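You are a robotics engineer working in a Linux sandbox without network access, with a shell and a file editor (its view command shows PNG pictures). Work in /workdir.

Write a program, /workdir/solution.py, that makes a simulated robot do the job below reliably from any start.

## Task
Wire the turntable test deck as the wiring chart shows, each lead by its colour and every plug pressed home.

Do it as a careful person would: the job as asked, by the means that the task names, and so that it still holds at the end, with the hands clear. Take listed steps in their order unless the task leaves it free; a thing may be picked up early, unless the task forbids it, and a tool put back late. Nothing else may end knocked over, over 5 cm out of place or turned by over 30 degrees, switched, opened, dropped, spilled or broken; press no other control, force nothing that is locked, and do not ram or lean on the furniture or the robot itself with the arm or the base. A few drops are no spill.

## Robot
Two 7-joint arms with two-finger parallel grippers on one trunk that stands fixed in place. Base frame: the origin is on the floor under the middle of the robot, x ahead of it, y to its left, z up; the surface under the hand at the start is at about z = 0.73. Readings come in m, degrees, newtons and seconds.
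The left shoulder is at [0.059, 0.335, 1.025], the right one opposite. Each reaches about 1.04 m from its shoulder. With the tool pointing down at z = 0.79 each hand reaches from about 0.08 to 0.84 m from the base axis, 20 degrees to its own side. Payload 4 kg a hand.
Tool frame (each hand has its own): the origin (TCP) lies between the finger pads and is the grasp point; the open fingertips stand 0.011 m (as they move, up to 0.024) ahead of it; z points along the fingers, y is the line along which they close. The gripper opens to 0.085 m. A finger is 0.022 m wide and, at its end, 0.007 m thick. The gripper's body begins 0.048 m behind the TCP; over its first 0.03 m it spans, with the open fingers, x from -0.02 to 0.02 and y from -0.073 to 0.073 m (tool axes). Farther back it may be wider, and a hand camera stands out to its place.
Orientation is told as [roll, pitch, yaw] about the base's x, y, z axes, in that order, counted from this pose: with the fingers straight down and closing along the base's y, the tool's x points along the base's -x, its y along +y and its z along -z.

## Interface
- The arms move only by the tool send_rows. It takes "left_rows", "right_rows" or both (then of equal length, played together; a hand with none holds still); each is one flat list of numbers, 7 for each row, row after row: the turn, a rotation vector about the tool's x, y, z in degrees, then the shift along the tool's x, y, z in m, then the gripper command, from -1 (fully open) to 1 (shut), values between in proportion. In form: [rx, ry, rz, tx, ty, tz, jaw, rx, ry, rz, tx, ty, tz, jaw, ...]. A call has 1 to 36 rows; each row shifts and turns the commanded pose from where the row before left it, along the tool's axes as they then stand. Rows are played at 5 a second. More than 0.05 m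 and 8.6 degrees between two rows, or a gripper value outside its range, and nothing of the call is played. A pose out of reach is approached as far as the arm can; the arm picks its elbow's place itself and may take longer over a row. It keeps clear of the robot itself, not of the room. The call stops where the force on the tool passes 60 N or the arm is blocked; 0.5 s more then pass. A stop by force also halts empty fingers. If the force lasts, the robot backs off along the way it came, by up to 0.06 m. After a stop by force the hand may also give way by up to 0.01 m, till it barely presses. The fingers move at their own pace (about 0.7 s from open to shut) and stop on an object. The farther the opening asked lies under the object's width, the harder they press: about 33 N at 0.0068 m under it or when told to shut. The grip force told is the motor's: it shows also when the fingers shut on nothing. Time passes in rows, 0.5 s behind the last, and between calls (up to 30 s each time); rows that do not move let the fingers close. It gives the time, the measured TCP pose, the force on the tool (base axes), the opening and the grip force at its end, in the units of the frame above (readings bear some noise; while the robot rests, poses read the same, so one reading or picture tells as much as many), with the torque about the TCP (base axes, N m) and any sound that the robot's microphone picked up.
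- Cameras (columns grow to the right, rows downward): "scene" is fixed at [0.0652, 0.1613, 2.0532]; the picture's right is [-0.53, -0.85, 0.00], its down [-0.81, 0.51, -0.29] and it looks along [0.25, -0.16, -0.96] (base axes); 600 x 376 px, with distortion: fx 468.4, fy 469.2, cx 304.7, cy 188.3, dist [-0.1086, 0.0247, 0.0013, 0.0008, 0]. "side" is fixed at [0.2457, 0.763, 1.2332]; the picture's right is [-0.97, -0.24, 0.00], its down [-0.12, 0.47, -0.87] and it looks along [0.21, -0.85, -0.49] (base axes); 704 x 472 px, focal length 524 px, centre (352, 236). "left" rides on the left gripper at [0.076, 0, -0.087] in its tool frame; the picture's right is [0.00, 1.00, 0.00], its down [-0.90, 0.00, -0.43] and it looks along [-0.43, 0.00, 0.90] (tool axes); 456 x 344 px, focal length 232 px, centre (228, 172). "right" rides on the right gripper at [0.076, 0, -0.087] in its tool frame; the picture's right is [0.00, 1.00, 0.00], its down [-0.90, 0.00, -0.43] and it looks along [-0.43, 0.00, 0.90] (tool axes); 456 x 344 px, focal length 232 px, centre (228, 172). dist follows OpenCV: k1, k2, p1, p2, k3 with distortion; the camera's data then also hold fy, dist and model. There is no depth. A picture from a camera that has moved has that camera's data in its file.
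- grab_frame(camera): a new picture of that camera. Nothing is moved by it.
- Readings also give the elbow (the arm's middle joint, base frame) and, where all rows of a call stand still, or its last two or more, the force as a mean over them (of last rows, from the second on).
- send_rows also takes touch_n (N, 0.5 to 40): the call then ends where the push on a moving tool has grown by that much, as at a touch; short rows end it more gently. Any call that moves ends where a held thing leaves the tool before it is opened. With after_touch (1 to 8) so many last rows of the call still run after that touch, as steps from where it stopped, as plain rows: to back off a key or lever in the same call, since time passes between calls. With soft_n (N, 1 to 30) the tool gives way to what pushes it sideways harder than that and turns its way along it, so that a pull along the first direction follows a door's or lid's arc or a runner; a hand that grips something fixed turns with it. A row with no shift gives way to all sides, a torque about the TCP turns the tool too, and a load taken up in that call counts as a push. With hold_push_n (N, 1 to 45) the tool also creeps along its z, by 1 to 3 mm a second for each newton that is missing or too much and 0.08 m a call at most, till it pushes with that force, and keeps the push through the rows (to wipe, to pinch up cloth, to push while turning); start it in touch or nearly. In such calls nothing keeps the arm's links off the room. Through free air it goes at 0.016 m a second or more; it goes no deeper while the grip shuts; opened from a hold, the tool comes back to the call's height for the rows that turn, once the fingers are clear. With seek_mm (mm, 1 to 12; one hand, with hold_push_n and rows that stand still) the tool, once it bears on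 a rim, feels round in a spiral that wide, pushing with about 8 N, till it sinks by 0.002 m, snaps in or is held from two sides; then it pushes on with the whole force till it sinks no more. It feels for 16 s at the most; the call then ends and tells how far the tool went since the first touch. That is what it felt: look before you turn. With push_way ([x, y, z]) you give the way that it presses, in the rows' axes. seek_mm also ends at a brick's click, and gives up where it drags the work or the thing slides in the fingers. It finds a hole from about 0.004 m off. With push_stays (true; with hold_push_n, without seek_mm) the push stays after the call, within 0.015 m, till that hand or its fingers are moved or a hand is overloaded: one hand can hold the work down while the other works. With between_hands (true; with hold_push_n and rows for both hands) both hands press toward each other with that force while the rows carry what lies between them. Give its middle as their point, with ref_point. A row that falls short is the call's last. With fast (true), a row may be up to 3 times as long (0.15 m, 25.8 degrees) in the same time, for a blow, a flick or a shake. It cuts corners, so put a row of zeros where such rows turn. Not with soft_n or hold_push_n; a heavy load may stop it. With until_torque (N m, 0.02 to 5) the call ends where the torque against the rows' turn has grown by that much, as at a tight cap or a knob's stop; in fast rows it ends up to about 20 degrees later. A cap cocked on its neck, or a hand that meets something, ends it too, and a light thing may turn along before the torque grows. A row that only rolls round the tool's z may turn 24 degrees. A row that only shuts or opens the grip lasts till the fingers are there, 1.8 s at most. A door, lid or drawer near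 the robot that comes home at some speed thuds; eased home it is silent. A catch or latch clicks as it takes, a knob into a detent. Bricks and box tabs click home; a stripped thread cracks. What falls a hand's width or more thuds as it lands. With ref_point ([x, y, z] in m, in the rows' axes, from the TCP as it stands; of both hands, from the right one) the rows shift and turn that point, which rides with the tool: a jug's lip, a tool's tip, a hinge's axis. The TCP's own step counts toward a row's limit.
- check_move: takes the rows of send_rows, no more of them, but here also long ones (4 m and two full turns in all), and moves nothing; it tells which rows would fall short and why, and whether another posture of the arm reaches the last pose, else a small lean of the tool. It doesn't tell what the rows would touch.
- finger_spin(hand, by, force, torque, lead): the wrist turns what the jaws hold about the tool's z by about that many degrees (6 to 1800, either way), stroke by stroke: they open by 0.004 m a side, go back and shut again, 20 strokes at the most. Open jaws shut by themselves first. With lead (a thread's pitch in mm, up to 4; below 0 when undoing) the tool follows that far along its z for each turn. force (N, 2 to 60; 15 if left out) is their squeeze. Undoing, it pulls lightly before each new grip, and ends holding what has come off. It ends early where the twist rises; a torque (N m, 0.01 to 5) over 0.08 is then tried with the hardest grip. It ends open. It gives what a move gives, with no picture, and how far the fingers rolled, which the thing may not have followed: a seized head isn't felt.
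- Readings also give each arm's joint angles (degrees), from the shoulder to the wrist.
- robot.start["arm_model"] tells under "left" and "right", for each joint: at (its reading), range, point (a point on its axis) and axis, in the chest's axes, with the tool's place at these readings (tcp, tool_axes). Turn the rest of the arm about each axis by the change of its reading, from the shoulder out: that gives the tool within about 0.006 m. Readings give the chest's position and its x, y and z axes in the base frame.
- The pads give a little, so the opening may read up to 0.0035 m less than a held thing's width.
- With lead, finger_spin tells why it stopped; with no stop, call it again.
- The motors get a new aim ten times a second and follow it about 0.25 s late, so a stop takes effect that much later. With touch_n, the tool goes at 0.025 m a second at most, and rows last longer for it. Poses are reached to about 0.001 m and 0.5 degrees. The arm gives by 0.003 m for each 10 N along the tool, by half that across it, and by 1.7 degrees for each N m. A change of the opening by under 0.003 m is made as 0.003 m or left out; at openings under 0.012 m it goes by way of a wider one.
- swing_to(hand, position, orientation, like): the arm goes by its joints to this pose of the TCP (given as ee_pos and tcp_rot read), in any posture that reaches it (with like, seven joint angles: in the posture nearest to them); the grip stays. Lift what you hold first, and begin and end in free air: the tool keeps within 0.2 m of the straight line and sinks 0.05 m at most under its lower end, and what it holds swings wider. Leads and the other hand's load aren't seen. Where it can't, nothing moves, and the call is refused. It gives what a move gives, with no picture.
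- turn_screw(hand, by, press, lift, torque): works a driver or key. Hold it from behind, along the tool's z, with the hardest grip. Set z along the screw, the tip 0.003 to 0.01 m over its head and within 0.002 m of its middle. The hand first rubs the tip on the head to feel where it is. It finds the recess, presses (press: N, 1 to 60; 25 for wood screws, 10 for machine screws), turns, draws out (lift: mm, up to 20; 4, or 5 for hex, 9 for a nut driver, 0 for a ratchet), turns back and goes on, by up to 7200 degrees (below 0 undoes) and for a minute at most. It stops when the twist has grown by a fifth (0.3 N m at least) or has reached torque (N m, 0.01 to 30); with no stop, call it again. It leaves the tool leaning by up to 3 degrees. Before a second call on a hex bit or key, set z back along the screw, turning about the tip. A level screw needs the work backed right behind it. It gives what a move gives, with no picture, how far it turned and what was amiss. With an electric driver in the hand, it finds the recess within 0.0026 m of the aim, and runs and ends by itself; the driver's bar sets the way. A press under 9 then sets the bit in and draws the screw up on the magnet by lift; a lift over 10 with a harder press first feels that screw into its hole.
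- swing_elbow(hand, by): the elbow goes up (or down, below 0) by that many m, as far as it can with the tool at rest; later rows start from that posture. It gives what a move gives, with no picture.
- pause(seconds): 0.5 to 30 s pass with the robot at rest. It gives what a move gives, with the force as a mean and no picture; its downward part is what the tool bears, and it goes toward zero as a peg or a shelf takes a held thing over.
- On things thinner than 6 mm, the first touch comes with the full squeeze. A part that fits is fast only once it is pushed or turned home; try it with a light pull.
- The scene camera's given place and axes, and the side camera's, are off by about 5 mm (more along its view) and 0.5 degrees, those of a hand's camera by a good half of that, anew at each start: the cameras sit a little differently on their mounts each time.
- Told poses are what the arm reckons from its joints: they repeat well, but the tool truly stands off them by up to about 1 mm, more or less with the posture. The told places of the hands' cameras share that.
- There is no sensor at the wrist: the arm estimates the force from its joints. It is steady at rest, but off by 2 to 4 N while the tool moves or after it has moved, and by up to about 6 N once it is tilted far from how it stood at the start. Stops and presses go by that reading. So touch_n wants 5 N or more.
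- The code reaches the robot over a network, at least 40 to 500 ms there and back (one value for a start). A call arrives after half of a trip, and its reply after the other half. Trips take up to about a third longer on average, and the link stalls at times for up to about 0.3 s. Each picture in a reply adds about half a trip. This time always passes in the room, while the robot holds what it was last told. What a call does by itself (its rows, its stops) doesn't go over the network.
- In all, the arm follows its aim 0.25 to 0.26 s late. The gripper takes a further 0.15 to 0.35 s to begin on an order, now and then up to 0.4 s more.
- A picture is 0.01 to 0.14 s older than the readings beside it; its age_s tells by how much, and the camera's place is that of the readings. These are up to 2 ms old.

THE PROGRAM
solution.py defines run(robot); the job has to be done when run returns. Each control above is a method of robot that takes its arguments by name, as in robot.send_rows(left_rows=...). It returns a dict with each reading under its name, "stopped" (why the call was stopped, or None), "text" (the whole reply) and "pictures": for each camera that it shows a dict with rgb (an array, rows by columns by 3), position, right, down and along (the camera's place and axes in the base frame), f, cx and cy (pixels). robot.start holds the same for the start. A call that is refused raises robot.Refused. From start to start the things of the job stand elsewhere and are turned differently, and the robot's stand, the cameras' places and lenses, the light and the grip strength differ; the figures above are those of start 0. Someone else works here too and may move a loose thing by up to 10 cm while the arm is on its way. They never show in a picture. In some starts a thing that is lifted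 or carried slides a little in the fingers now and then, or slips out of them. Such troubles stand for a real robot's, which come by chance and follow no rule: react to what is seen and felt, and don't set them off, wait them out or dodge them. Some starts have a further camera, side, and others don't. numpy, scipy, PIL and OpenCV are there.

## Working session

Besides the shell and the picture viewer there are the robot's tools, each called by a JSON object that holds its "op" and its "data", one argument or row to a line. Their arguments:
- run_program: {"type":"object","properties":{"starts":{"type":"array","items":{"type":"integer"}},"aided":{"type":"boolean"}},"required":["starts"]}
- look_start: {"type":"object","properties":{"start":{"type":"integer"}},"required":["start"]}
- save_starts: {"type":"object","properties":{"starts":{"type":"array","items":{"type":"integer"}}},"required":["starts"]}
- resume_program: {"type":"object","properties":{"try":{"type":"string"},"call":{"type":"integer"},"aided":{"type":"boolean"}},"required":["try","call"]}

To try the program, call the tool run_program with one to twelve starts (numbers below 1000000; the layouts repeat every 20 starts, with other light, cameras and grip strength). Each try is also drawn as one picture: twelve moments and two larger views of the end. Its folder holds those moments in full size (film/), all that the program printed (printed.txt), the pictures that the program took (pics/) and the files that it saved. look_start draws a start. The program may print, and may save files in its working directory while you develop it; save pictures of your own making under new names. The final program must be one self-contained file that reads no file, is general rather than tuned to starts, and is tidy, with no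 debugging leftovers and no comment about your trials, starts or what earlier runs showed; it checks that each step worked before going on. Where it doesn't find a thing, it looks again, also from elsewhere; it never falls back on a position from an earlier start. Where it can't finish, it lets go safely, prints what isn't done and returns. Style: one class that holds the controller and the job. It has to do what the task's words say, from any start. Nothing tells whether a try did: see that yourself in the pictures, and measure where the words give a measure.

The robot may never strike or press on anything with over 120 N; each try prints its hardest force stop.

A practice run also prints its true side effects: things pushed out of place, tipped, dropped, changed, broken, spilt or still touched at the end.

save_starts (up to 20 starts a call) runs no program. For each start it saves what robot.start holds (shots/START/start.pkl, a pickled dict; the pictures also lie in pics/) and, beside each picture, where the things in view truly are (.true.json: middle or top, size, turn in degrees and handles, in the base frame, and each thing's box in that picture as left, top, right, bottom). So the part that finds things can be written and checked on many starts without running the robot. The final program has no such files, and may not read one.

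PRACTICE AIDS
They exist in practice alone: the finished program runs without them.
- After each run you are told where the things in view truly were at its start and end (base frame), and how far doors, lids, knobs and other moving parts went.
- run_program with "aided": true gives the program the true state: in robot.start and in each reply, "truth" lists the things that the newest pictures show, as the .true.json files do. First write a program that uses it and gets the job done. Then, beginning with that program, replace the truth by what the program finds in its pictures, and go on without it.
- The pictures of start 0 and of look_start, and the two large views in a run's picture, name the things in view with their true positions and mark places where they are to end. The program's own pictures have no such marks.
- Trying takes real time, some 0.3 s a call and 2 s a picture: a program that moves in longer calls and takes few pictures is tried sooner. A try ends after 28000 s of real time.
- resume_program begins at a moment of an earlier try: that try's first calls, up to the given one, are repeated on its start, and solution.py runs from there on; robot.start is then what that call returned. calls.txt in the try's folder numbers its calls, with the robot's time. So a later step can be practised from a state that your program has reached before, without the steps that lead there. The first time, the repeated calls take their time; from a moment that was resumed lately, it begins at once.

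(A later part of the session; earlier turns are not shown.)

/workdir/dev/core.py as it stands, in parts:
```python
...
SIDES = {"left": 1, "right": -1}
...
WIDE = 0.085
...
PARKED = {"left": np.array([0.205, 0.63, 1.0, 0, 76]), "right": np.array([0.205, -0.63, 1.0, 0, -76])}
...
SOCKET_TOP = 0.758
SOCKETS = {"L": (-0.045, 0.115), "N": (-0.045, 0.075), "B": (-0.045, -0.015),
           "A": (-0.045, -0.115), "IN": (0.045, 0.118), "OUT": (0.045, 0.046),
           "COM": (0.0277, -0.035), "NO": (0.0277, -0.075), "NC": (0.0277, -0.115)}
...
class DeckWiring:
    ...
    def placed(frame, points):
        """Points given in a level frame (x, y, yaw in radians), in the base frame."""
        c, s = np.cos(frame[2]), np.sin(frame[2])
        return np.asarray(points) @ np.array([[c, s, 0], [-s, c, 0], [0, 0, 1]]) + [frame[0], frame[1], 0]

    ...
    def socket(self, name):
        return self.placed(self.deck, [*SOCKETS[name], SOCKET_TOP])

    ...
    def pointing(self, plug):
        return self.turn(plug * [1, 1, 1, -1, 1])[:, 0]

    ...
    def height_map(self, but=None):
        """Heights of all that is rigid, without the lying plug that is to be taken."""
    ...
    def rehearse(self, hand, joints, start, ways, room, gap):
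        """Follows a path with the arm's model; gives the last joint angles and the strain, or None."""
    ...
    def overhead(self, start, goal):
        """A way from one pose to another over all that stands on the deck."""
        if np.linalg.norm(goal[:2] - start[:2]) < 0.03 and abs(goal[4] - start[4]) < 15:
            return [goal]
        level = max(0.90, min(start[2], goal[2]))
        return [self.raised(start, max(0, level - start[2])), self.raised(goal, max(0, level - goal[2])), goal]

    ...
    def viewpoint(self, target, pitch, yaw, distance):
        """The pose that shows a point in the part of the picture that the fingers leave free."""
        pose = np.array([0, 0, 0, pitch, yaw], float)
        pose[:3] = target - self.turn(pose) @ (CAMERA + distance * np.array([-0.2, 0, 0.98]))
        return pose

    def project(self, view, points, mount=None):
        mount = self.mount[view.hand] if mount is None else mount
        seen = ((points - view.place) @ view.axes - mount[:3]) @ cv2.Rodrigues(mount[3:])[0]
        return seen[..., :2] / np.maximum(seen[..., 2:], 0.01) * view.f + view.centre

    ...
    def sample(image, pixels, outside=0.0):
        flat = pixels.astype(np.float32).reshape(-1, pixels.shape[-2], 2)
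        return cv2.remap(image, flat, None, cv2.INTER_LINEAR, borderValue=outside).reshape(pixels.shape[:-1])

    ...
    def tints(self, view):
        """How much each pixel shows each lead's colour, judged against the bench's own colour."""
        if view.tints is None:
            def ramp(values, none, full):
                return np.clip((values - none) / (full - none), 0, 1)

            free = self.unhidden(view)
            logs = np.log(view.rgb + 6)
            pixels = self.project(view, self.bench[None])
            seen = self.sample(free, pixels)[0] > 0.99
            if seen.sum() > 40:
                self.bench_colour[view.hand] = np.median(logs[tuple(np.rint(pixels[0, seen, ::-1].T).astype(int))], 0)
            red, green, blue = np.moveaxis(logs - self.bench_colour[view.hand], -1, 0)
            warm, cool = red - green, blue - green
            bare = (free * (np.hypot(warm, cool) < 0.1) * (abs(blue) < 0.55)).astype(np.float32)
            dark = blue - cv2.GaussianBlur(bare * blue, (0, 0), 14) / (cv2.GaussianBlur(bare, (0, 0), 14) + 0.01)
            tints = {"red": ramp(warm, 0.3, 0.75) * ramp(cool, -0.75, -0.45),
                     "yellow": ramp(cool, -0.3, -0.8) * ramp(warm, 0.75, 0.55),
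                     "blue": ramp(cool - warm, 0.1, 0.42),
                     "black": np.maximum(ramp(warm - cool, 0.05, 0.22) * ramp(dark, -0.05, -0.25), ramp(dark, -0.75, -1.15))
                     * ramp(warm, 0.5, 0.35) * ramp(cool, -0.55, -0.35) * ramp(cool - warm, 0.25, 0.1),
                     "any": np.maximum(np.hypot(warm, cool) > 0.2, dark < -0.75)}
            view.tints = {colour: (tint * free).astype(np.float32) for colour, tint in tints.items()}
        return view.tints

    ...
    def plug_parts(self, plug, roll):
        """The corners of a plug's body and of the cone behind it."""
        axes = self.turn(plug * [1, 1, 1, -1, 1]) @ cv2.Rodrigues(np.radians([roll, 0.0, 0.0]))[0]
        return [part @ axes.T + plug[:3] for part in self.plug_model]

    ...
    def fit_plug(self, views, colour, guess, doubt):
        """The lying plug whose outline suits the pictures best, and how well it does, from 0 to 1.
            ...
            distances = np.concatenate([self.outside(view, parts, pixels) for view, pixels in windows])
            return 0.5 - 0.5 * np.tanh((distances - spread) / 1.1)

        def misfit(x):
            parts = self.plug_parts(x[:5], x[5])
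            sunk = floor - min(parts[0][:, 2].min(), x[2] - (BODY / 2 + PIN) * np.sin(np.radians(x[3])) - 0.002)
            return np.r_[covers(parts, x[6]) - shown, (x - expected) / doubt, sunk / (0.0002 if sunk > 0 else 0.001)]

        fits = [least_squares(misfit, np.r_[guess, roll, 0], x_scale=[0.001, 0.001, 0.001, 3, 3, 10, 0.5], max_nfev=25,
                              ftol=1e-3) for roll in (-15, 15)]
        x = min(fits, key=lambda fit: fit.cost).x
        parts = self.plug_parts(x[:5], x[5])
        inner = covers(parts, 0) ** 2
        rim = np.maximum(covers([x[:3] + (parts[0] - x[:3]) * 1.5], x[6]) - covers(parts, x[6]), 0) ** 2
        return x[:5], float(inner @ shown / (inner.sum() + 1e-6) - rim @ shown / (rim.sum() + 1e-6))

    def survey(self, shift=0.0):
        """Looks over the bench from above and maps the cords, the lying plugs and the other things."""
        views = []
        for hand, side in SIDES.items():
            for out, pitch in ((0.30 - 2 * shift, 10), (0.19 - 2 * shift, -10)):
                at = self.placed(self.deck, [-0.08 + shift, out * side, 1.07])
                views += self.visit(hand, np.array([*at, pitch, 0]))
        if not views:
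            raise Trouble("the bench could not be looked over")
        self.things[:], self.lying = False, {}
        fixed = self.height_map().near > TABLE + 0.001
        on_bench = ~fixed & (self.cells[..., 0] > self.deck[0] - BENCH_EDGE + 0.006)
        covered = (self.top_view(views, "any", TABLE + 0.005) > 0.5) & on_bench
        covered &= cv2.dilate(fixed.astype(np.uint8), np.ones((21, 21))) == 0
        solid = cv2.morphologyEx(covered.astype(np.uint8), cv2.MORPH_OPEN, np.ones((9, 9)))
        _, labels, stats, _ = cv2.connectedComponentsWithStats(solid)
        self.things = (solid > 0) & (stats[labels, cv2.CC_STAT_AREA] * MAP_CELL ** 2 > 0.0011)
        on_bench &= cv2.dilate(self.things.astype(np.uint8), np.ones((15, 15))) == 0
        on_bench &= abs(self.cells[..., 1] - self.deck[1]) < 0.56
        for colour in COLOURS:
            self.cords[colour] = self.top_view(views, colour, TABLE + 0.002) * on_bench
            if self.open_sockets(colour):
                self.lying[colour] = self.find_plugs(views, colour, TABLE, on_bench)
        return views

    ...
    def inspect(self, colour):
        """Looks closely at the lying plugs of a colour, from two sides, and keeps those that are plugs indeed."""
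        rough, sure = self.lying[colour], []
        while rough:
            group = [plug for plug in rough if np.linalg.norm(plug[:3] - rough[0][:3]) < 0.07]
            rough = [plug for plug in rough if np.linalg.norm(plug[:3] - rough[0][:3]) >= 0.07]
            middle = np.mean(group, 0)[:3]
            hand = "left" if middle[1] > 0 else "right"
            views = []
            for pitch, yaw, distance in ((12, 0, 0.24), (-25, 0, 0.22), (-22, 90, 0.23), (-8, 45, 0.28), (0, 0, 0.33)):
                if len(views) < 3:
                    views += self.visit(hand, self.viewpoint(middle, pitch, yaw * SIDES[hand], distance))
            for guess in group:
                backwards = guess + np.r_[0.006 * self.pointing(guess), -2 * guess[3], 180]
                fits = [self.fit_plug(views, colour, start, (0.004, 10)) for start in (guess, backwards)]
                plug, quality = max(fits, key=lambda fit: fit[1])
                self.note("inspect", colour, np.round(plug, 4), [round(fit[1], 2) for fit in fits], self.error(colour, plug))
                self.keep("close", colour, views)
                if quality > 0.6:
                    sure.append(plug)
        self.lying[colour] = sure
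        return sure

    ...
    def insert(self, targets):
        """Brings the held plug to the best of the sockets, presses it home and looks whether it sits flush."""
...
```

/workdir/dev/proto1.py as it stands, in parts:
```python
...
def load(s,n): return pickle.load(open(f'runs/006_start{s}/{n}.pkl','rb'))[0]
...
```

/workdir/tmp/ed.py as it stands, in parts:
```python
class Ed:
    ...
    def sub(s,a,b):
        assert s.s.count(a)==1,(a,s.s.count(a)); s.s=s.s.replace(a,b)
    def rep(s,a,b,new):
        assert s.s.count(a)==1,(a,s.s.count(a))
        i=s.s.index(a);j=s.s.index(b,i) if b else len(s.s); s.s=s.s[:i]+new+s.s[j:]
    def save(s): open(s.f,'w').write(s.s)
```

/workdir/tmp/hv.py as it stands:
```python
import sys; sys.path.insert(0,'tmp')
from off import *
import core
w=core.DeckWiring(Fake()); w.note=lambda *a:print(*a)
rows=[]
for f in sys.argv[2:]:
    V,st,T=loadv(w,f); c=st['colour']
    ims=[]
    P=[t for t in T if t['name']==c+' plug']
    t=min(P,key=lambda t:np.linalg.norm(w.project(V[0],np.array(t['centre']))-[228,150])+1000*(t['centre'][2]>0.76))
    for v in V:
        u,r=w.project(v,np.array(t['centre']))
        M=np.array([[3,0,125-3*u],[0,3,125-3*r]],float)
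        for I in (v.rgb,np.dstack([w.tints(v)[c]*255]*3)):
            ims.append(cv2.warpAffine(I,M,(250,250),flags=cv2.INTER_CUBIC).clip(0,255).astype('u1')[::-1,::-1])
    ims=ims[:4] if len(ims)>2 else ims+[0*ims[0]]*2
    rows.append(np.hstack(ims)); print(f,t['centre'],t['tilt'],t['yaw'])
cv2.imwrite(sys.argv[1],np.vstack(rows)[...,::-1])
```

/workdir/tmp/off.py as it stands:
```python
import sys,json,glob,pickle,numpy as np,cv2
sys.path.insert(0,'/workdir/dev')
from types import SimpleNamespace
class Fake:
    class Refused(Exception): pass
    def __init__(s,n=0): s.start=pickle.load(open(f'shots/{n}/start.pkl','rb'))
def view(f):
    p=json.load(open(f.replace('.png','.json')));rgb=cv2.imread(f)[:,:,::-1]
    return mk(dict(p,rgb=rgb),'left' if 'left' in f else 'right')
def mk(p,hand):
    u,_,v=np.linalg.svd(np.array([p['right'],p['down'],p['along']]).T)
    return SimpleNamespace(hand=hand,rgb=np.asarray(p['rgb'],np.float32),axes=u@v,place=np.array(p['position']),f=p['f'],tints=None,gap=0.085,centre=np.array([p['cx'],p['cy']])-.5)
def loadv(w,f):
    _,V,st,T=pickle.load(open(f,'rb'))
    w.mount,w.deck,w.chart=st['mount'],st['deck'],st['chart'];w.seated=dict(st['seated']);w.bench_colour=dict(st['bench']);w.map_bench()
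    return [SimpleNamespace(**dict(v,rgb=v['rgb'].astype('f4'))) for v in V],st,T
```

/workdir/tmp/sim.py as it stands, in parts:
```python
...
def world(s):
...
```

View /workdir/tmp/a.png

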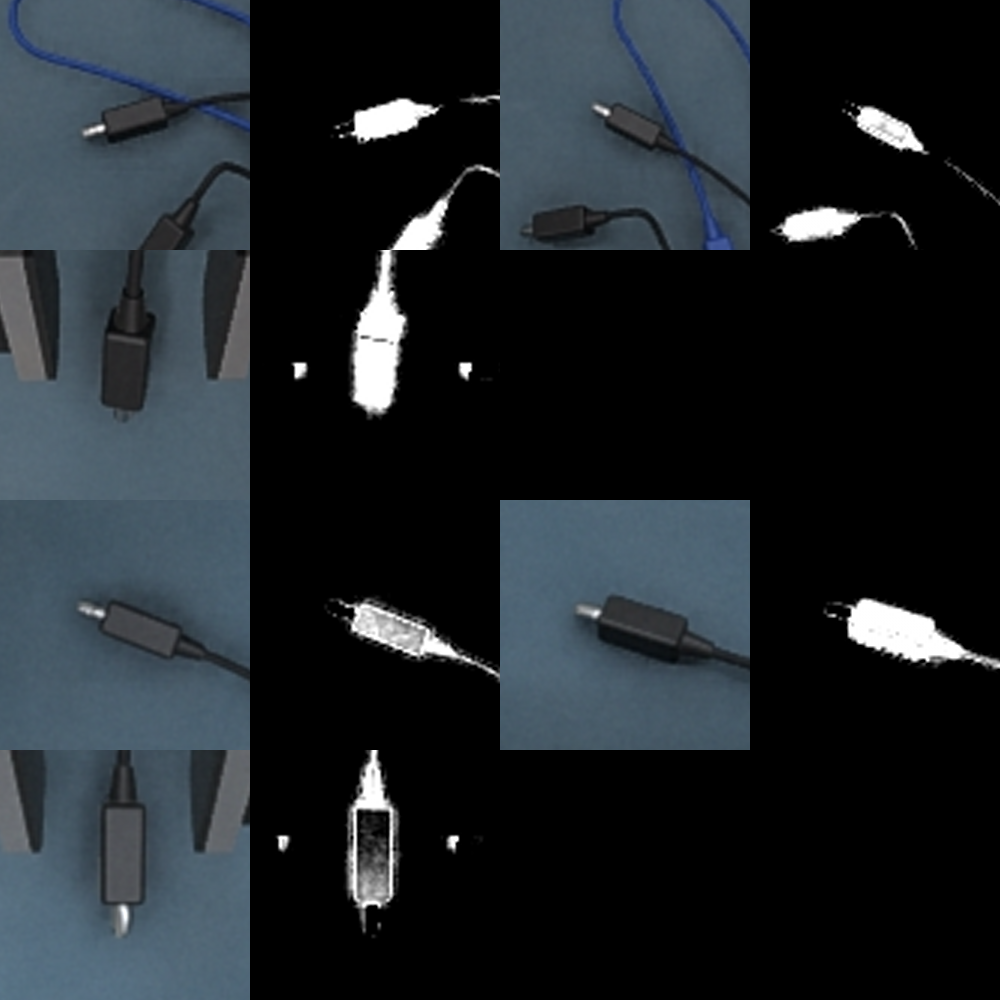

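```bash
cd /workdir && cat tmp/ed.py && cp dev/core.py dev/core_018.py && cat > tmp/ft.py <<'E'
import sys; sys.path.insert(0,'tmp')
from off import *
import importlib,time
core=importlib.import_module(sys.argv[1]); tag=sys.argv[2]; only=sys.argv[3]
np.set_printoptions(suppress=True,precision=1,linewidth=200)
w=core.DeckWiring(Fake()); w.note=lambda *a:None
E=[];t0=time.time()
for f in sorted(sum([glob.glob(f'{d}/v*_{tag}.pkl') for d in sys.argv[4:]],[])):
    st=pickle.load(open(f,'rb'))[2]; c=st['colour']
    if only!='all' and c!=only: continue
    V,st,T=loadv(w,f)
    for t in T:
        if t['name']!=c+' plug' or t['centre'][2]>0.76: continue
        px=w.project(V[-1],np.array(t['centre']))
        if np.linalg.norm(px-([228,125] if tag=='close' else [228,235]))>(45 if tag=='close' else 35): continue
        best=None
        for k in (90,270):
            g=np.array([*t['centre'],0,t['yaw']+k]); g[:3]-=.005*w.pointing(g); g[2]=.736
            if tag=='hover': g[2]=max(.736,t['centre'][2]-.0005)
            p,q=w.fit_plug(V,c,g,(0.004,10) if tag=='close' else (0.0001,0.3))
            if best is None or q>best[1]: best=p,q
        p,q=best
        e=(p[:3]+.005*w.pointing(p)-t['centre'])*1e3; ey=(p[4]-t['yaw']+45)%90-45; ed=abs(p[3])-abs(90-t['tilt'])
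        E.append([*e,ey,ed,q])
        if q<0.7 or abs(ed)>8 or np.hypot(*e[:2])>2: print(f[5:],c,e,f'yaw {ey:.0f} dip {p[3]:.0f} true {90-t["tilt"]} q {q:.2f}')
E=np.array(E);print(len(E),'rms',np.sqrt((E[:,:5]**2).mean(0)),'q',np.percentile(E[:,5],[0,10,50]).round(2)*100,round(time.time()-t0))
E
cp dev/core.py dev/try1.py; python - <<'E'
import sys; sys.path.insert(0,'tmp')
s=open('dev/try1.py').read()
old='''            tints = {"red"'''
new='''            framed = cv2.morphologyEx(dark, cv2.MORPH_OPEN, np.ones((21, 21)))
            grey = ramp(warm - cool, 0.05, 0.22) * ramp(framed, -0.05, -0.25) * ramp(dark, 0.3, 0.1)
            tints = {"red"'''
s=s.replace(old,new).replace('np.maximum(ramp(warm - cool, 0.05, 0.22) * ramp(dark, -0.05, -0.25), ramp(dark, -0.75, -1.15))','np.maximum(grey, ramp(dark, -0.75, -1.15))')
open('dev/try1.py','w').write(s)
E
(python tmp/ft.py core hover black runs/018_* runs/010_*; python tmp/ft.py core close black runs/018_* runs/010_*) > tmp/o1 2>&1 & (python tmp/ft.py try1 hover black runs/018_* runs/010_*; python tmp/ft.py try1 close black runs/018_* runs/010_* ) > tmp/o2 2>&1; wait; cat tmp/o1; echo; cat tmp/o2
```

```text
class Ed:
    def __init__(s,f='dev/core.py'): s.f=f; s.s=open(f).read()
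    def sub(s,a,b):
        assert s.s.count(a)==1,(a,s.s.count(a)); s.s=s.s.replace(a,b)
    def rep(s,a,b,new):
        assert s.s.count(a)==1,(a,s.s.count(a))
        i=s.s.index(a);j=s.s.index(b,i) if b else len(s.s); s.s=s.s[:i]+new+s.s[j:]
    def save(s): open(s.f,'w').write(s.s)
Traceback (most recent call last):
  File "/workdir/tmp/ft.py", line 26, in <module>
    E=np.array(E);print(len(E),'rms',np.sqrt((E[:,:5]**2).mean(0)),'q',np.percentile(E[:,5],[0,10,50]).round(2)*100,round(time.time()-t0))
                                              ~^^^^^^
IndexError: too many indices for array: array is 1-dimensional, but 2 were indexed
010_start0/v016_close.pkl black [ 0.3 -4.7  8.8] yaw -15 dip -63 true -13 q 0.53
010_start1/v016_close.pkl black [-1.8 -7.6  9.2] yaw 22 dip -56 true -10 q 0.48
018_start10/v019_close.pkl black [-1.1 -7.7 10.4] yaw 17 dip -60 true -8 q 0.51
018_start15/v019_close.pkl black [-0.8 -1.5 -0.3] yaw -3 dip 0 true 17 q 0.20
018_start15/v021_close.pkl black [-0.9 -1.9  0.1] yaw -3 dip -0 true 17 q 0.20
018_start7/v025_close.pkl black [ 0.7  0.1 -2.9] yaw 8 dip -1 true 29 q 0.77
018_start7/v026_close.pkl black [ 0.7  0.1 -2.9] yaw 8 dip -1 true 29 q 0.77
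018_start9/v019_close.pkl black [ 5.4 -9.7  4.1] yaw 33 dip -22 true 14 q 0.61
74 rms [ 0.9  1.8  2.1  6.4 11.3] q [20. 70. 75.] 207

Traceback (most recent call last):
  File "/workdir/tmp/ft.py", line 26, in <module>
    E=np.array(E);print(len(E),'rms',np.sqrt((E[:,:5]**2).mean(0)),'q',np.percentile(E[:,5],[0,10,50]).round(2)*100,round(time.time()-t0))
                                              ~^^^^^^
IndexError: too many indices for array: array is 1-dimensional, but 2 were indexed
010_start0/v016_close.pkl black [-0.5 -4.1  9. ] yaw -20 dip -63 true -13 q 0.51
010_start1/v011_close.pkl black [-0.7 -0.2  0.3] yaw -0 dip 0 true 0 q 0.69
010_start1/v011_close.pkl black [-1.1  0.3  0.5] yaw 0 dip -0 true 0 q 0.69
010_start1/v012_close.pkl black [-0.7 -0.2  0.3] yaw -0 dip 0 true 0 q 0.69
010_start1/v012_close.pkl black [-1.1  0.3  0.5] yaw 0 dip -0 true 0 q 0.69
010_start1/v016_close.pkl black [-2.  -6.6  8.4] yaw 16 dip -52 true -10 q 0.45
010_start2/v015_close.pkl black [7.6 7.3 0.6] yaw -1 dip -6 true 11 q 0.70
018_start10/v019_close.pkl black [-1.4 -7.4 10.5] yaw 19 dip -59 true -8 q 0.52
018_start15/v019_close.pkl black [ 0.9 -2.   1. ] yaw 2 dip -3 true 17 q 0.21
018_start15/v021_close.pkl black [ 1.2 -2.1  1. ] yaw 4 dip -3 true 17 q 0.21
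018_start7/v025_close.pkl black [ 0.6  0.4 -2.5] yaw 8 dip -2 true 29 q 0.75
018_start7/v026_close.pkl black [ 0.6  0.4 -2.5] yaw 8 dip -2 true 29 q 0.75
018_start9/v019_close.pkl black [ 5.4 -9.6  3.8] yaw 33 dip -20 true 14 q 0.63
74 rms [ 1.3  2.   2.   6.4 10.9] q [21. 69. 74.] 205
```

```bash
cd /workdir && sed -i 's/^import core/import importlib,os; core=importlib.import_module(os.environ.get("M","core"))/' tmp/hv.py && python tmp/hv.py tmp/a.png runs/010_start0/v016_close.pkl runs/018_start10/v019_close.pkl runs/018_start15/v019_close.pkl runs/018_start9/v019_close.pkl; grep -A3 -B2 'inspect black' runs/018_start15/log.txt | grep -E 'inspect|plan|found black|TROUB' | cut -c1-190
```

```text
runs/010_start0/v016_close.pkl [0.437, 0.238, 0.74] 103 -43.0
runs/018_start10/v019_close.pkl [0.531, 0.239, 0.738] 98 -50.0
runs/018_start15/v019_close.pkl [0.39, 0.046, 0.738] 73 3.0
runs/018_start9/v019_close.pkl [0.409, 0.219, 0.739] 76 0.0
[355 357] found black [([0.52, -0.232, 0.737, -1.644, 20.833], 0.63), ([0.921, 0.236, 0.737, -2.49, 181.135], 0.44), ([0.979, 0.241, 0.737, 3.378, 4.84], 0.42), ([0.952, 0.239, 0.737, -3.488
[371 370] inspect black [ 0.5181 -0.2323  0.7358 -0.0002 21.4119] [0.76, 0.63] err [ 1.4 -0.2 -0.2] yaw 0 tilt 90
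[371 370] inspect black [  0.534   -0.2734   0.7356   0.0064 381.0396] [0.6, 0.72] err [ 1.4 -0.2 -0.4] yaw 0 tilt 90
[383 381] plan black IN -170 right 58 0.028 -45 7.47
[506 533] found black [([0.4, 0.047, 0.738, -4.942, 183.288], 0.63), ([0.914, 0.237, 0.737, -2.668, 183.271], 0.46), ([0.992, 0.243, 0.737, -3.509, 186.694], 0.43), ([0.433, 0.147, 0.738, 0.
[529 549] inspect black [  0.3957   0.0458   0.7398  16.881  362.7287] [0.5, 0.59] err [ 1.  -0.5  0.3] yaw -0 tilt 73
[555 572] found black [([0.397, 0.046, 0.739, 15.365, 2.935], 0.64), ([0.429, 0.146, 0.738, 0.211, 168.576], 0.23), ([0.415, 0.194, 0.738, -0.001, -9.748], 0.22), ([0.464, 0.183, 0.738, -0.0
[579 588] inspect black [ 0.3954  0.0457  0.7399 16.828   2.7773] [0.61, 0.5] err [ 0.7 -0.6  0.4] yaw -0 tilt 73
[593 597] plan black L None right 52 0.028 0 0.53
```

View /workdir/tmp/a.png

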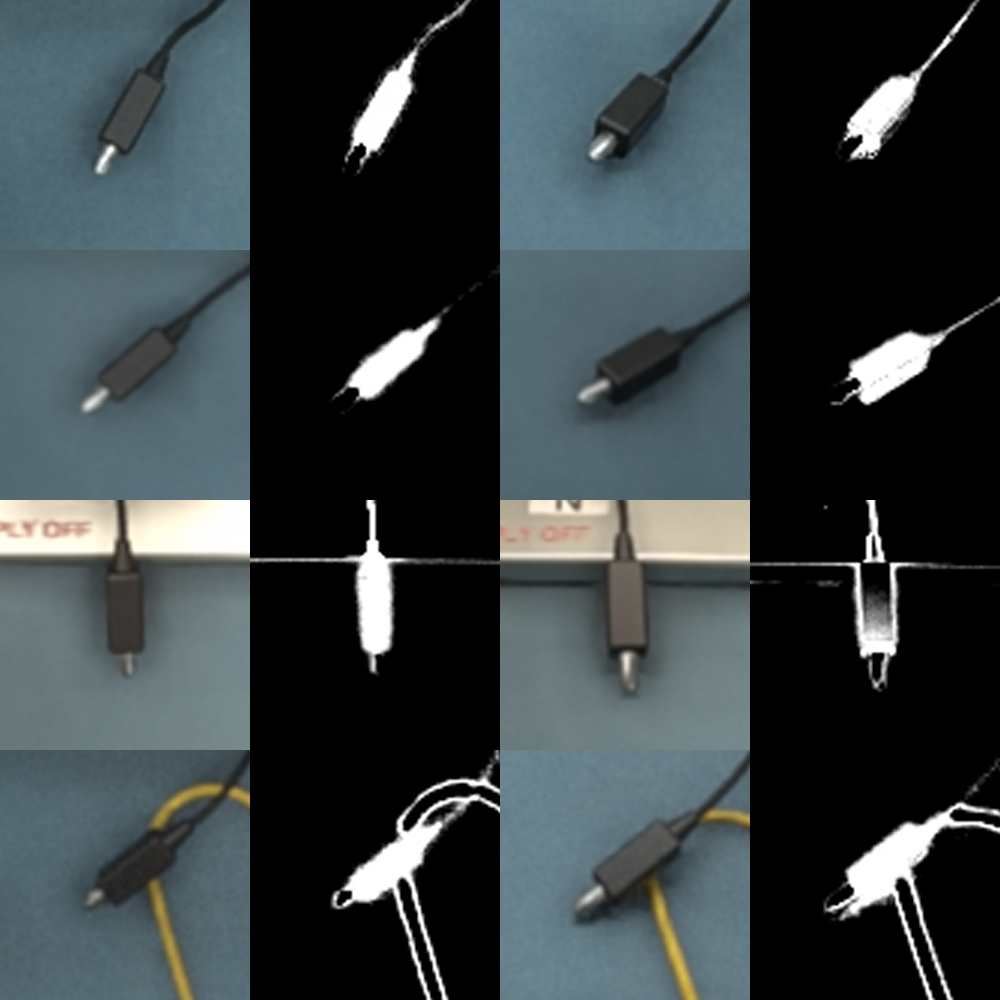

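```bash
cd /workdir && python - <<'E'
s=open('tmp/ft.py').read()
s=s.replace("""        if np.linalg.norm(px-([228,125] if tag=='close' else [228,235]))>(45 if tag=='close' else 35): continue
""","""        if tag=='close' and np.linalg.norm(px-[228,125])>45: continue
        if tag=='hover' and (np.linalg.norm(st['tool'][0]-t['centre'])>.075 or abs(px[0]-228)>10): continue
""")
s=s.replace("for k in (90,270):","for k in ((90,270) if abs(t['tilt']-90)<3 else (0,90,180,270)):")
s=s.replace("g=np.array([*t['centre'],0,t['yaw']+k]);","g=np.array([*t['centre'],0,t['yaw']+k])\n            if tag=='hover': g[4]=np.degrees(np.arctan2(-st['tool'][1][0,1],st['tool'][1][1,1]))\n            if tag=='hover' and k!=90: continue\n           ")
s=s.replace("q<0.7 or","q<0.66 or")
open('tmp/ft.py','w').write(s)
E
sed -i 's/ramp(dark, 0.3, 0.1)/ramp(dark, 0.45, 0.25)/' dev/try1.py
(python tmp/ft.py core hover black runs/018_* runs/010_*; python tmp/ft.py core close black runs/018_*) > tmp/o1 2>&1 & (python tmp/ft.py try1 hover black runs/018_* runs/010_*; python tmp/ft.py try1 close black runs/018_*  ) > tmp/o2 2>&1; wait; cat tmp/o1; echo; cat tmp/o2
```

```text
010_start0/v017_hover.pkl black [ 0.2  0.5 -0.5] yaw 13 dip 0 true -13 q 0.82
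010_start1/v017_hover.pkl black [-1.2 -0.2 -0.5] yaw -0 dip 0 true -10 q 0.77
010_start2/v016_hover.pkl black [-0.5  0.2 -0.5] yaw 1 dip 0 true 11 q 0.85
018_start6/v026_hover.pkl black [ 2.  -1.1  0. ] yaw 1 dip 0 true 0 q 0.60
018_start7/v027_hover.pkl black [-0.4  0.2 -0.5] yaw 2 dip 0 true 29 q 0.79
018_start7/v040_hover.pkl black [ 0.4 -0.9  0. ] yaw -0 dip -0 true 0 q 0.50
018_start7/v043_hover.pkl black [ 0.5 -0.5  0. ] yaw 0 dip 0 true 0 q 0.63
018_start9/v020_hover.pkl black [-1.  -0.5 -0.5] yaw 40 dip 0 true 14 q 0.79
29 rms [0.7 0.6 0.3 9.5 7.2] q [50. 74. 84.] 12
018_start15/v019_close.pkl black [ 0.5 -0.5  0.3] yaw -0 dip 17 true 17 q 0.60
018_start15/v021_close.pkl black [ 0.5 -0.6  0.4] yaw -0 dip 17 true 17 q 0.61
018_start7/v025_close.pkl black [ 0.7  0.1 -2.9] yaw 8 dip -1 true 29 q 0.77
018_start7/v026_close.pkl black [ 0.7  0.1 -2.9] yaw 8 dip -1 true 29 q 0.77
018_start9/v019_close.pkl black [-1.3 -1.6  2.2] yaw -40 dip -6 true 14 q 0.62
45 rms [0.7 0.5 0.8 6.4 6.1] q [60. 71. 75.] 149

010_start0/v017_hover.pkl black [ 0.   0.7 -0.5] yaw 13 dip 0 true -13 q 0.81
010_start1/v017_hover.pkl black [-1.4  0.  -0.5] yaw -0 dip 0 true -10 q 0.75
010_start2/v016_hover.pkl black [-0.5  0.  -0.5] yaw 1 dip 0 true 11 q 0.82
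018_start6/v026_hover.pkl black [ 2.3 -0.8  0. ] yaw 1 dip 0 true 0 q 0.83
018_start7/v027_hover.pkl black [-0.3  0.2 -0.5] yaw 2 dip 0 true 29 q 0.80
018_start9/v020_hover.pkl black [-1.  -0.4 -0.5] yaw 39 dip 0 true 14 q 0.75
29 rms [0.7 0.6 0.3 9.4 7.2] q [75. 76. 81.] 12
018_start15/v013_close.pkl black [11.1  3.6 -0.2] yaw 0 dip -0 true 0 q 0.74
018_start15/v014_close.pkl black [11.1  3.6 -0.2] yaw 0 dip -0 true 0 q 0.74
018_start7/v025_close.pkl black [ 0.6  0.5 -2.4] yaw 8 dip -3 true 29 q 0.75
018_start7/v026_close.pkl black [ 0.6  0.5 -2.4] yaw 8 dip -3 true 29 q 0.75
018_start7/v073_close.pkl black [ -0.9 -10.7   2.6] yaw -0 dip -20 true 22 q 0.71
018_start9/v019_close.pkl black [ 5.3 -9.5  3.7] yaw 33 dip -19 true 14 q 0.63
45 rms [2.6 2.3 0.9 5.5 5.7] q [63. 71. 74.] 145
```

```bash
cd /workdir && python - <<'E'
import sys; sys.path.insert(0,'tmp')
from ed import Ed
e=Ed('dev/try1.py')
e.sub("grey = ramp(warm - cool, 0.05, 0.22) * ramp(framed, -0.05, -0.25) * ramp(dark, 0.45, 0.25)","grey = ramp(warm - cool, 0.05, 0.22) * np.maximum(ramp(dark, -0.05, -0.25), ramp(framed, -0.35, -0.55) * ramp(dark, 0.5, 0.3))")
e.save()
E
(python tmp/ft.py try1 hover black runs/018_* runs/010_*; python tmp/ft.py try1 close black runs/018_start{6,7}) > tmp/o1 2>&1 & (python tmp/ft.py try1 close black runs/018_start{8,9,10,15}  ) > tmp/o2 2>&1; wait; cat tmp/o1; echo; cat tmp/o2; M=try1 python tmp/hv.py tmp/a.png runs/018_start7/v037_hover.pkl runs/018_start15/v019_close.pkl runs/018_start7/v073_close.pkl >/dev/null
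```

```text
010_start0/v017_hover.pkl black [ 0.1  0.6 -0.5] yaw 13 dip 0 true -13 q 0.83
010_start1/v017_hover.pkl black [-1.3 -0.2 -0.5] yaw -0 dip 0 true -10 q 0.78
010_start2/v016_hover.pkl black [-0.5  0.  -0.5] yaw 1 dip 0 true 11 q 0.82
018_start6/v026_hover.pkl black [ 2.1 -1.   0. ] yaw 1 dip -0 true 0 q 0.86
018_start7/v027_hover.pkl black [-0.3  0.3 -0.5] yaw 2 dip 0 true 29 q 0.80
018_start9/v020_hover.pkl black [-1.2 -0.4 -0.5] yaw 40 dip 0 true 14 q 0.79
29 rms [0.7 0.6 0.3 9.5 7.2] q [78. 80. 83.] 12
018_start7/v025_close.pkl black [ 0.6  0.5 -2.4] yaw 8 dip -3 true 29 q 0.76
018_start7/v026_close.pkl black [ 0.6  0.5 -2.4] yaw 8 dip -3 true 29 q 0.76
23 rms [0.7 0.5 0.8 2.5 7.8] q [72. 74. 76.] 64

018_start9/v019_close.pkl black [ 5.4 -9.7  4. ] yaw 33 dip -21 true 14 q 0.62
22 rms [1.4 2.1 0.9 7.4 1.8] q [62. 72. 76.] 76
```

View /workdir/tmp/a.png

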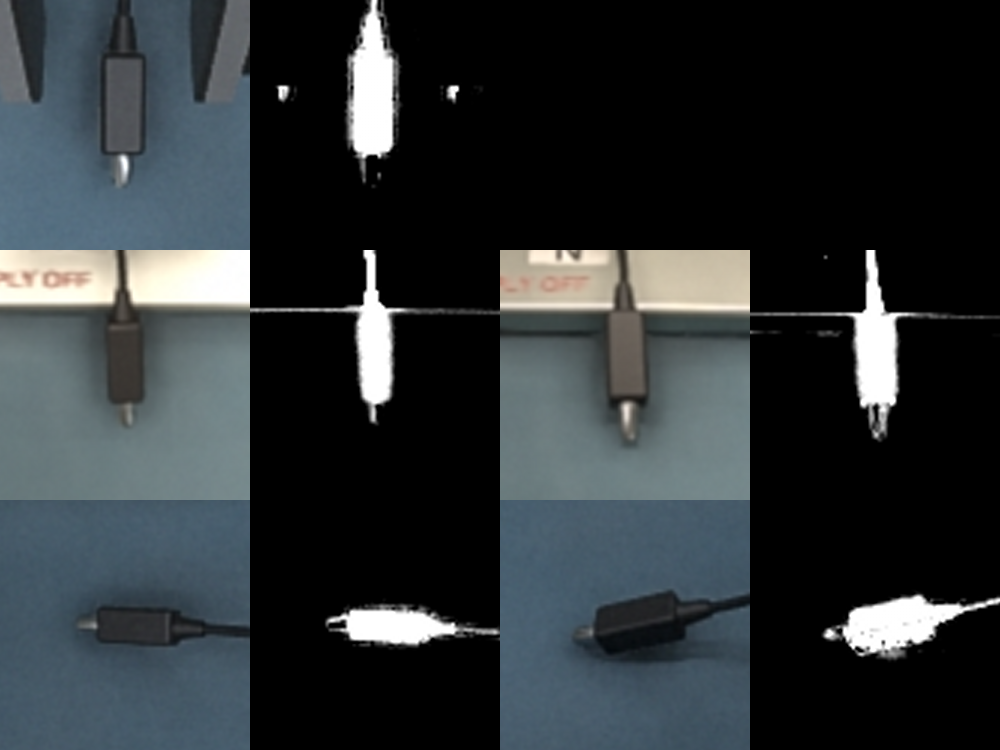

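```bash
cd /workdir && cp dev/try1.py dev/core.py && python - <<'E'
import sys; sys.path.insert(0,'tmp')
from ed import Ed
e=Ed()
e.sub("""            framed = cv2.morphologyEx(dark, cv2.MORPH_OPEN, np.ones((21, 21)))
            grey = ramp(warm - cool, 0.05, 0.22) * np.maximum(ramp(dark, -0.05, -0.25), ramp(framed, -0.35, -0.55) * ramp(dark, 0.5, 0.3))
""","""            glossy = ramp(cv2.morphologyEx(dark, cv2.MORPH_OPEN, np.ones((21, 21))), -0.35, -0.55) * ramp(dark, 0.5, 0.3)
            grey = ramp(warm - cool, 0.05, 0.22) * np.maximum(ramp(dark, -0.05, -0.25), glossy)
""")
e.sub("""        fits = [least_squares(misfit, np.r_[guess, roll, 0], x_scale=[0.001, 0.001, 0.001, 3, 3, 10, 0.5], max_nfev=25,
                              ftol=1e-3) for roll in (-15, 15)]
""","""        starts = [np.r_[guess, roll, 0] for roll in (-15, 15)]
        if doubt[3] >= 10:
            starts += [np.r_[guess[:2], floor + 0.012, 25, guess[4], roll, 0] for roll in (-15, 15)]
        fits = [least_squares(misfit, start, x_scale=[0.001, 0.001, 0.001, 3, 3, 10, 0.5], max_nfev=25, ftol=1e-3)
                for start in starts]
""")
e.sub("""    def survey(self""","""    def cord_behind(self, views, colour, plug):
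        \"\"\"How plainly the pictures show a cord that leaves a plug's rear end, from 0 to 1.\"\"\"
        fan = np.array([[plug[:3] - back * self.pointing(plug + [0, 0, 0, 0, turn]) for turn in range(-24, 25, 2)]
                        for back in (0.030, 0.034, 0.038)])
        return np.mean([self.sample(self.tints(view)[colour], self.project(view, fan)).max(1) for view in views or []] or 0)

    def survey(self""")
e.sub("plug, quality = max(fits, key=lambda fit: fit[1])","plug, quality = max(fits, key=lambda fit: fit[1] + 0.15 * self.cord_behind(views, colour, fit[0]))")
e.save()
s=open('tmp/ft.py').read()
s=s.replace("if best is None or q>best[1]: best=p,q","sc=q+.15*w.cord_behind(V,c,p)\n            if best is None or sc>best[2]: best=p,q,sc").replace("p,q=best","p,q,_=best")
open('tmp/ft.py','w').write(s)
E
(python tmp/ft.py core close black runs/018_start{6,7}) > tmp/o1 2>&1 & (python tmp/ft.py core close black runs/018_start{8,9,10,15}  ) > tmp/o2 2>&1; wait; cat tmp/o1; echo; cat tmp/o2
```

```text
018_start7/v025_close.pkl black [ 0.6  0.5 -2.4] yaw 8 dip -3 true 29 q 0.76
018_start7/v026_close.pkl black [ 0.6  0.5 -2.4] yaw 8 dip -3 true 29 q 0.76
23 rms [0.7 0.5 0.8 2.5 7.8] q [72. 74. 76.] 149

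22 rms [0.8 0.4 0.3 8.6 1. ] q [67. 72. 76.] 154
```

```bash
cd /workdir && cat > tmp/fv.py <<'E'
import sys; sys.path.insert(0,'tmp')
from off import *
import core
np.set_printoptions(suppress=True,precision=4,linewidth=200)
w=core.DeckWiring(Fake()); w.note=lambda *a:print(*a)
V,st,T=loadv(w,sys.argv[1]); c=st['colour']
g=np.array(eval(sys.argv[2]),float)
p,q=w.fit_plug(V,c,g,(0.004,10));print(p,q)
p2,q=w.fit_plug(V,c,g+[0,0,.005,29,0],(0.004,1));print(p2,q)
rows=[]
for v in V:
    u,r=w.project(v,p[:3]); M=np.array([[5,0,170-5*u],[0,5,150-5*r]],float);ims=[]
    for I in (v.rgb,np.dstack([w.tints(v)[c]*200]*3)):
        im=cv2.warpAffine(I,M,(340,300),flags=cv2.INTER_CUBIC).clip(0,255).astype('u1')
        if len(ims):
          for pp,col in((p,(255,0,0)),(p2,(0,255,0))):
            for part in w.plug_parts(pp,0): cv2.polylines(im,[cv2.convexHull(np.rint(np.c_[w.project(v,part),np.ones(len(part))]@M.T).astype('i4'))],True,col,1)
        ims.append(im)
    rows.append(np.vstack(ims))
cv2.imwrite('tmp/a.png',np.hstack(rows)[...,::-1])
E
python tmp/fv.py runs/018_start7/v025_close.pkl "[0.2904,-0.2207,0.7373,0,279]"
```

```text
[  0.2904  -0.2204   0.7376  -3.4326 279.2468] 0.7592769596744878
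[  0.2895  -0.22     0.7431  28.9656 274.6791] 0.7434821965133557
```

View /workdir/tmp/a.png

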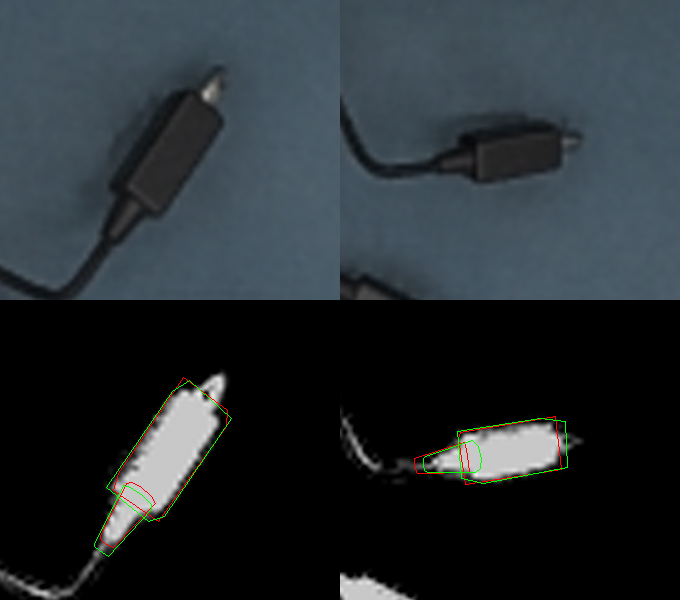

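```bash
cd /workdir && python - <<'E'
import sys; sys.path.insert(0,'tmp')
from ed import Ed
e=Ed()
e.rep("        starts = [np.r_[guess, roll, 0] for roll in (-15, 15)]\n","        x = min(fits","""        fits = [least_squares(misfit, np.r_[guess, roll, 0], x_scale=[0.001, 0.001, 0.001, 3, 3, 10, 0.5], max_nfev=25,
                              ftol=1e-3) for roll in (-15, 15)]
""")
e.save()
E
cat > tmp/vp.py <<'E'
import sys; sys.path.insert(0,'tmp')
from sim import *
W=[world(s) for s in range(20)]
print(np.array([w.deck[:2] for w in W]).T)
for w in W:
    for n in SOCKETS: w.seated[n]=None
    w.room=w.height_map()
def ok(w,hand,pose):
    return bool(w.rehearse(hand,w.parked[hand],PARKED[hand],w.overhead(PARKED[hand],pose),w.room,WIDE))
for pitch,yaw,d in [(-22,0,.32),(-15,0,.32),(-8,0,.32),(-25,0,.26),(-15,0,.26),(-18,75,.32),(-18,75,.26),(-10,75,.28),(-20,45,.26),(-20,110,.26),(35,0,.26),(35,60,.26),(35,90,.26),(-15,140,.26),(10,0,.3)]:
    r=[]
    for hand,side in SIDES.items():
        r.append(sum(ok(w,hand,w.viewpoint(w.placed(w.deck,[0,0,SOCKET_TOP]),pitch,yaw*side,d)) for w in W))
    print(pitch,yaw,d,r,round(W[0].viewpoint(W[0].socket('L'),pitch,yaw,d)[2],3))
w=W[0];w.deck=None;w.chart=None;w.seated={};w.room=w.height_map()
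for v in [(12,0,.24),(-25,0,.22),(-22,90,.23),(40,0,.22),(38,90,.22),(-22,140,.23),(-20,-45,.23),(-8,45,.28),(0,0,.33)]:
    print(v,' '.join(''.join('x' if ok(w,'left',w.viewpoint(np.array([x,y,.736]),v[0],v[1],v[2])) else '.' for y in (0,.1,.2,.3,.4)) for x in (.26,.3,.36,.45,.55,.65)))
E
python tmp/vp.py
```

```text
[[ 0.499  0.499  0.449  0.449  0.499  0.449  0.499  0.449  0.449  0.449  0.549  0.449  0.449  0.449  0.499  0.499  0.449  0.549  0.449  0.449]
 [-0.01  -0.06   0.04  -0.01   0.09   0.04   0.04  -0.01  -0.01  -0.01  -0.06  -0.06   0.04  -0.01   0.04  -0.01  -0.01  -0.01  -0.01   0.04 ]]
-22 0 0.32 [1, 1] 0.973
-15 0 0.32 [2, 4] 0.98
-8 0 0.32 [11, 8] 0.984
-25 0 0.26 [1, 1] 0.92
-15 0 0.26 [5, 6] 0.926
-18 75 0.32 [0, 1] 0.977
-18 75 0.26 [2, 2] 0.925
-10 75 0.28 [7, 5] 0.946
-20 45 0.26 [0, 1] 0.924
-20 110 0.26 [5, 8] 0.924
35 0 0.26 [0, 0] 0.882
35 60 0.26 [20, 20] 0.882
35 90 0.26 [20, 20] 0.882
-15 140 0.26 [19, 19] 0.926
10 0 0.3 [19, 20] 0.959
(12, 0, 0.24) xxxxx xxxxx xxxxx xxxxx xxxxx ...x.
(-25, 0, 0.22) ..... .x... .x... .xxxx .xxxx xxxxx
(-22, 90, 0.23) ..... ....x ....x ..xxx xxxxx .xxxx
(40, 0, 0.22) xxxxx xxxxx xxxxx ..... ..... .....
(38, 90, 0.22) ..xxx xxxxx xxxxx xxxxx xxxxx xxxxx
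(-22, 140, 0.23) ..xxx xxxxx xxxxx xxxxx .xxxx ...xx
(-20, -45, 0.23) x.... xx..x .x.xx x.xx. xxxx. xxx..
(-8, 45, 0.28) ...xx ...xx ...xx .xxxx xxxxx xxxxx
(0, 0, 0.33) .x.xx .xxxx .xxxx xxxxx xxxxx xxxxx
```

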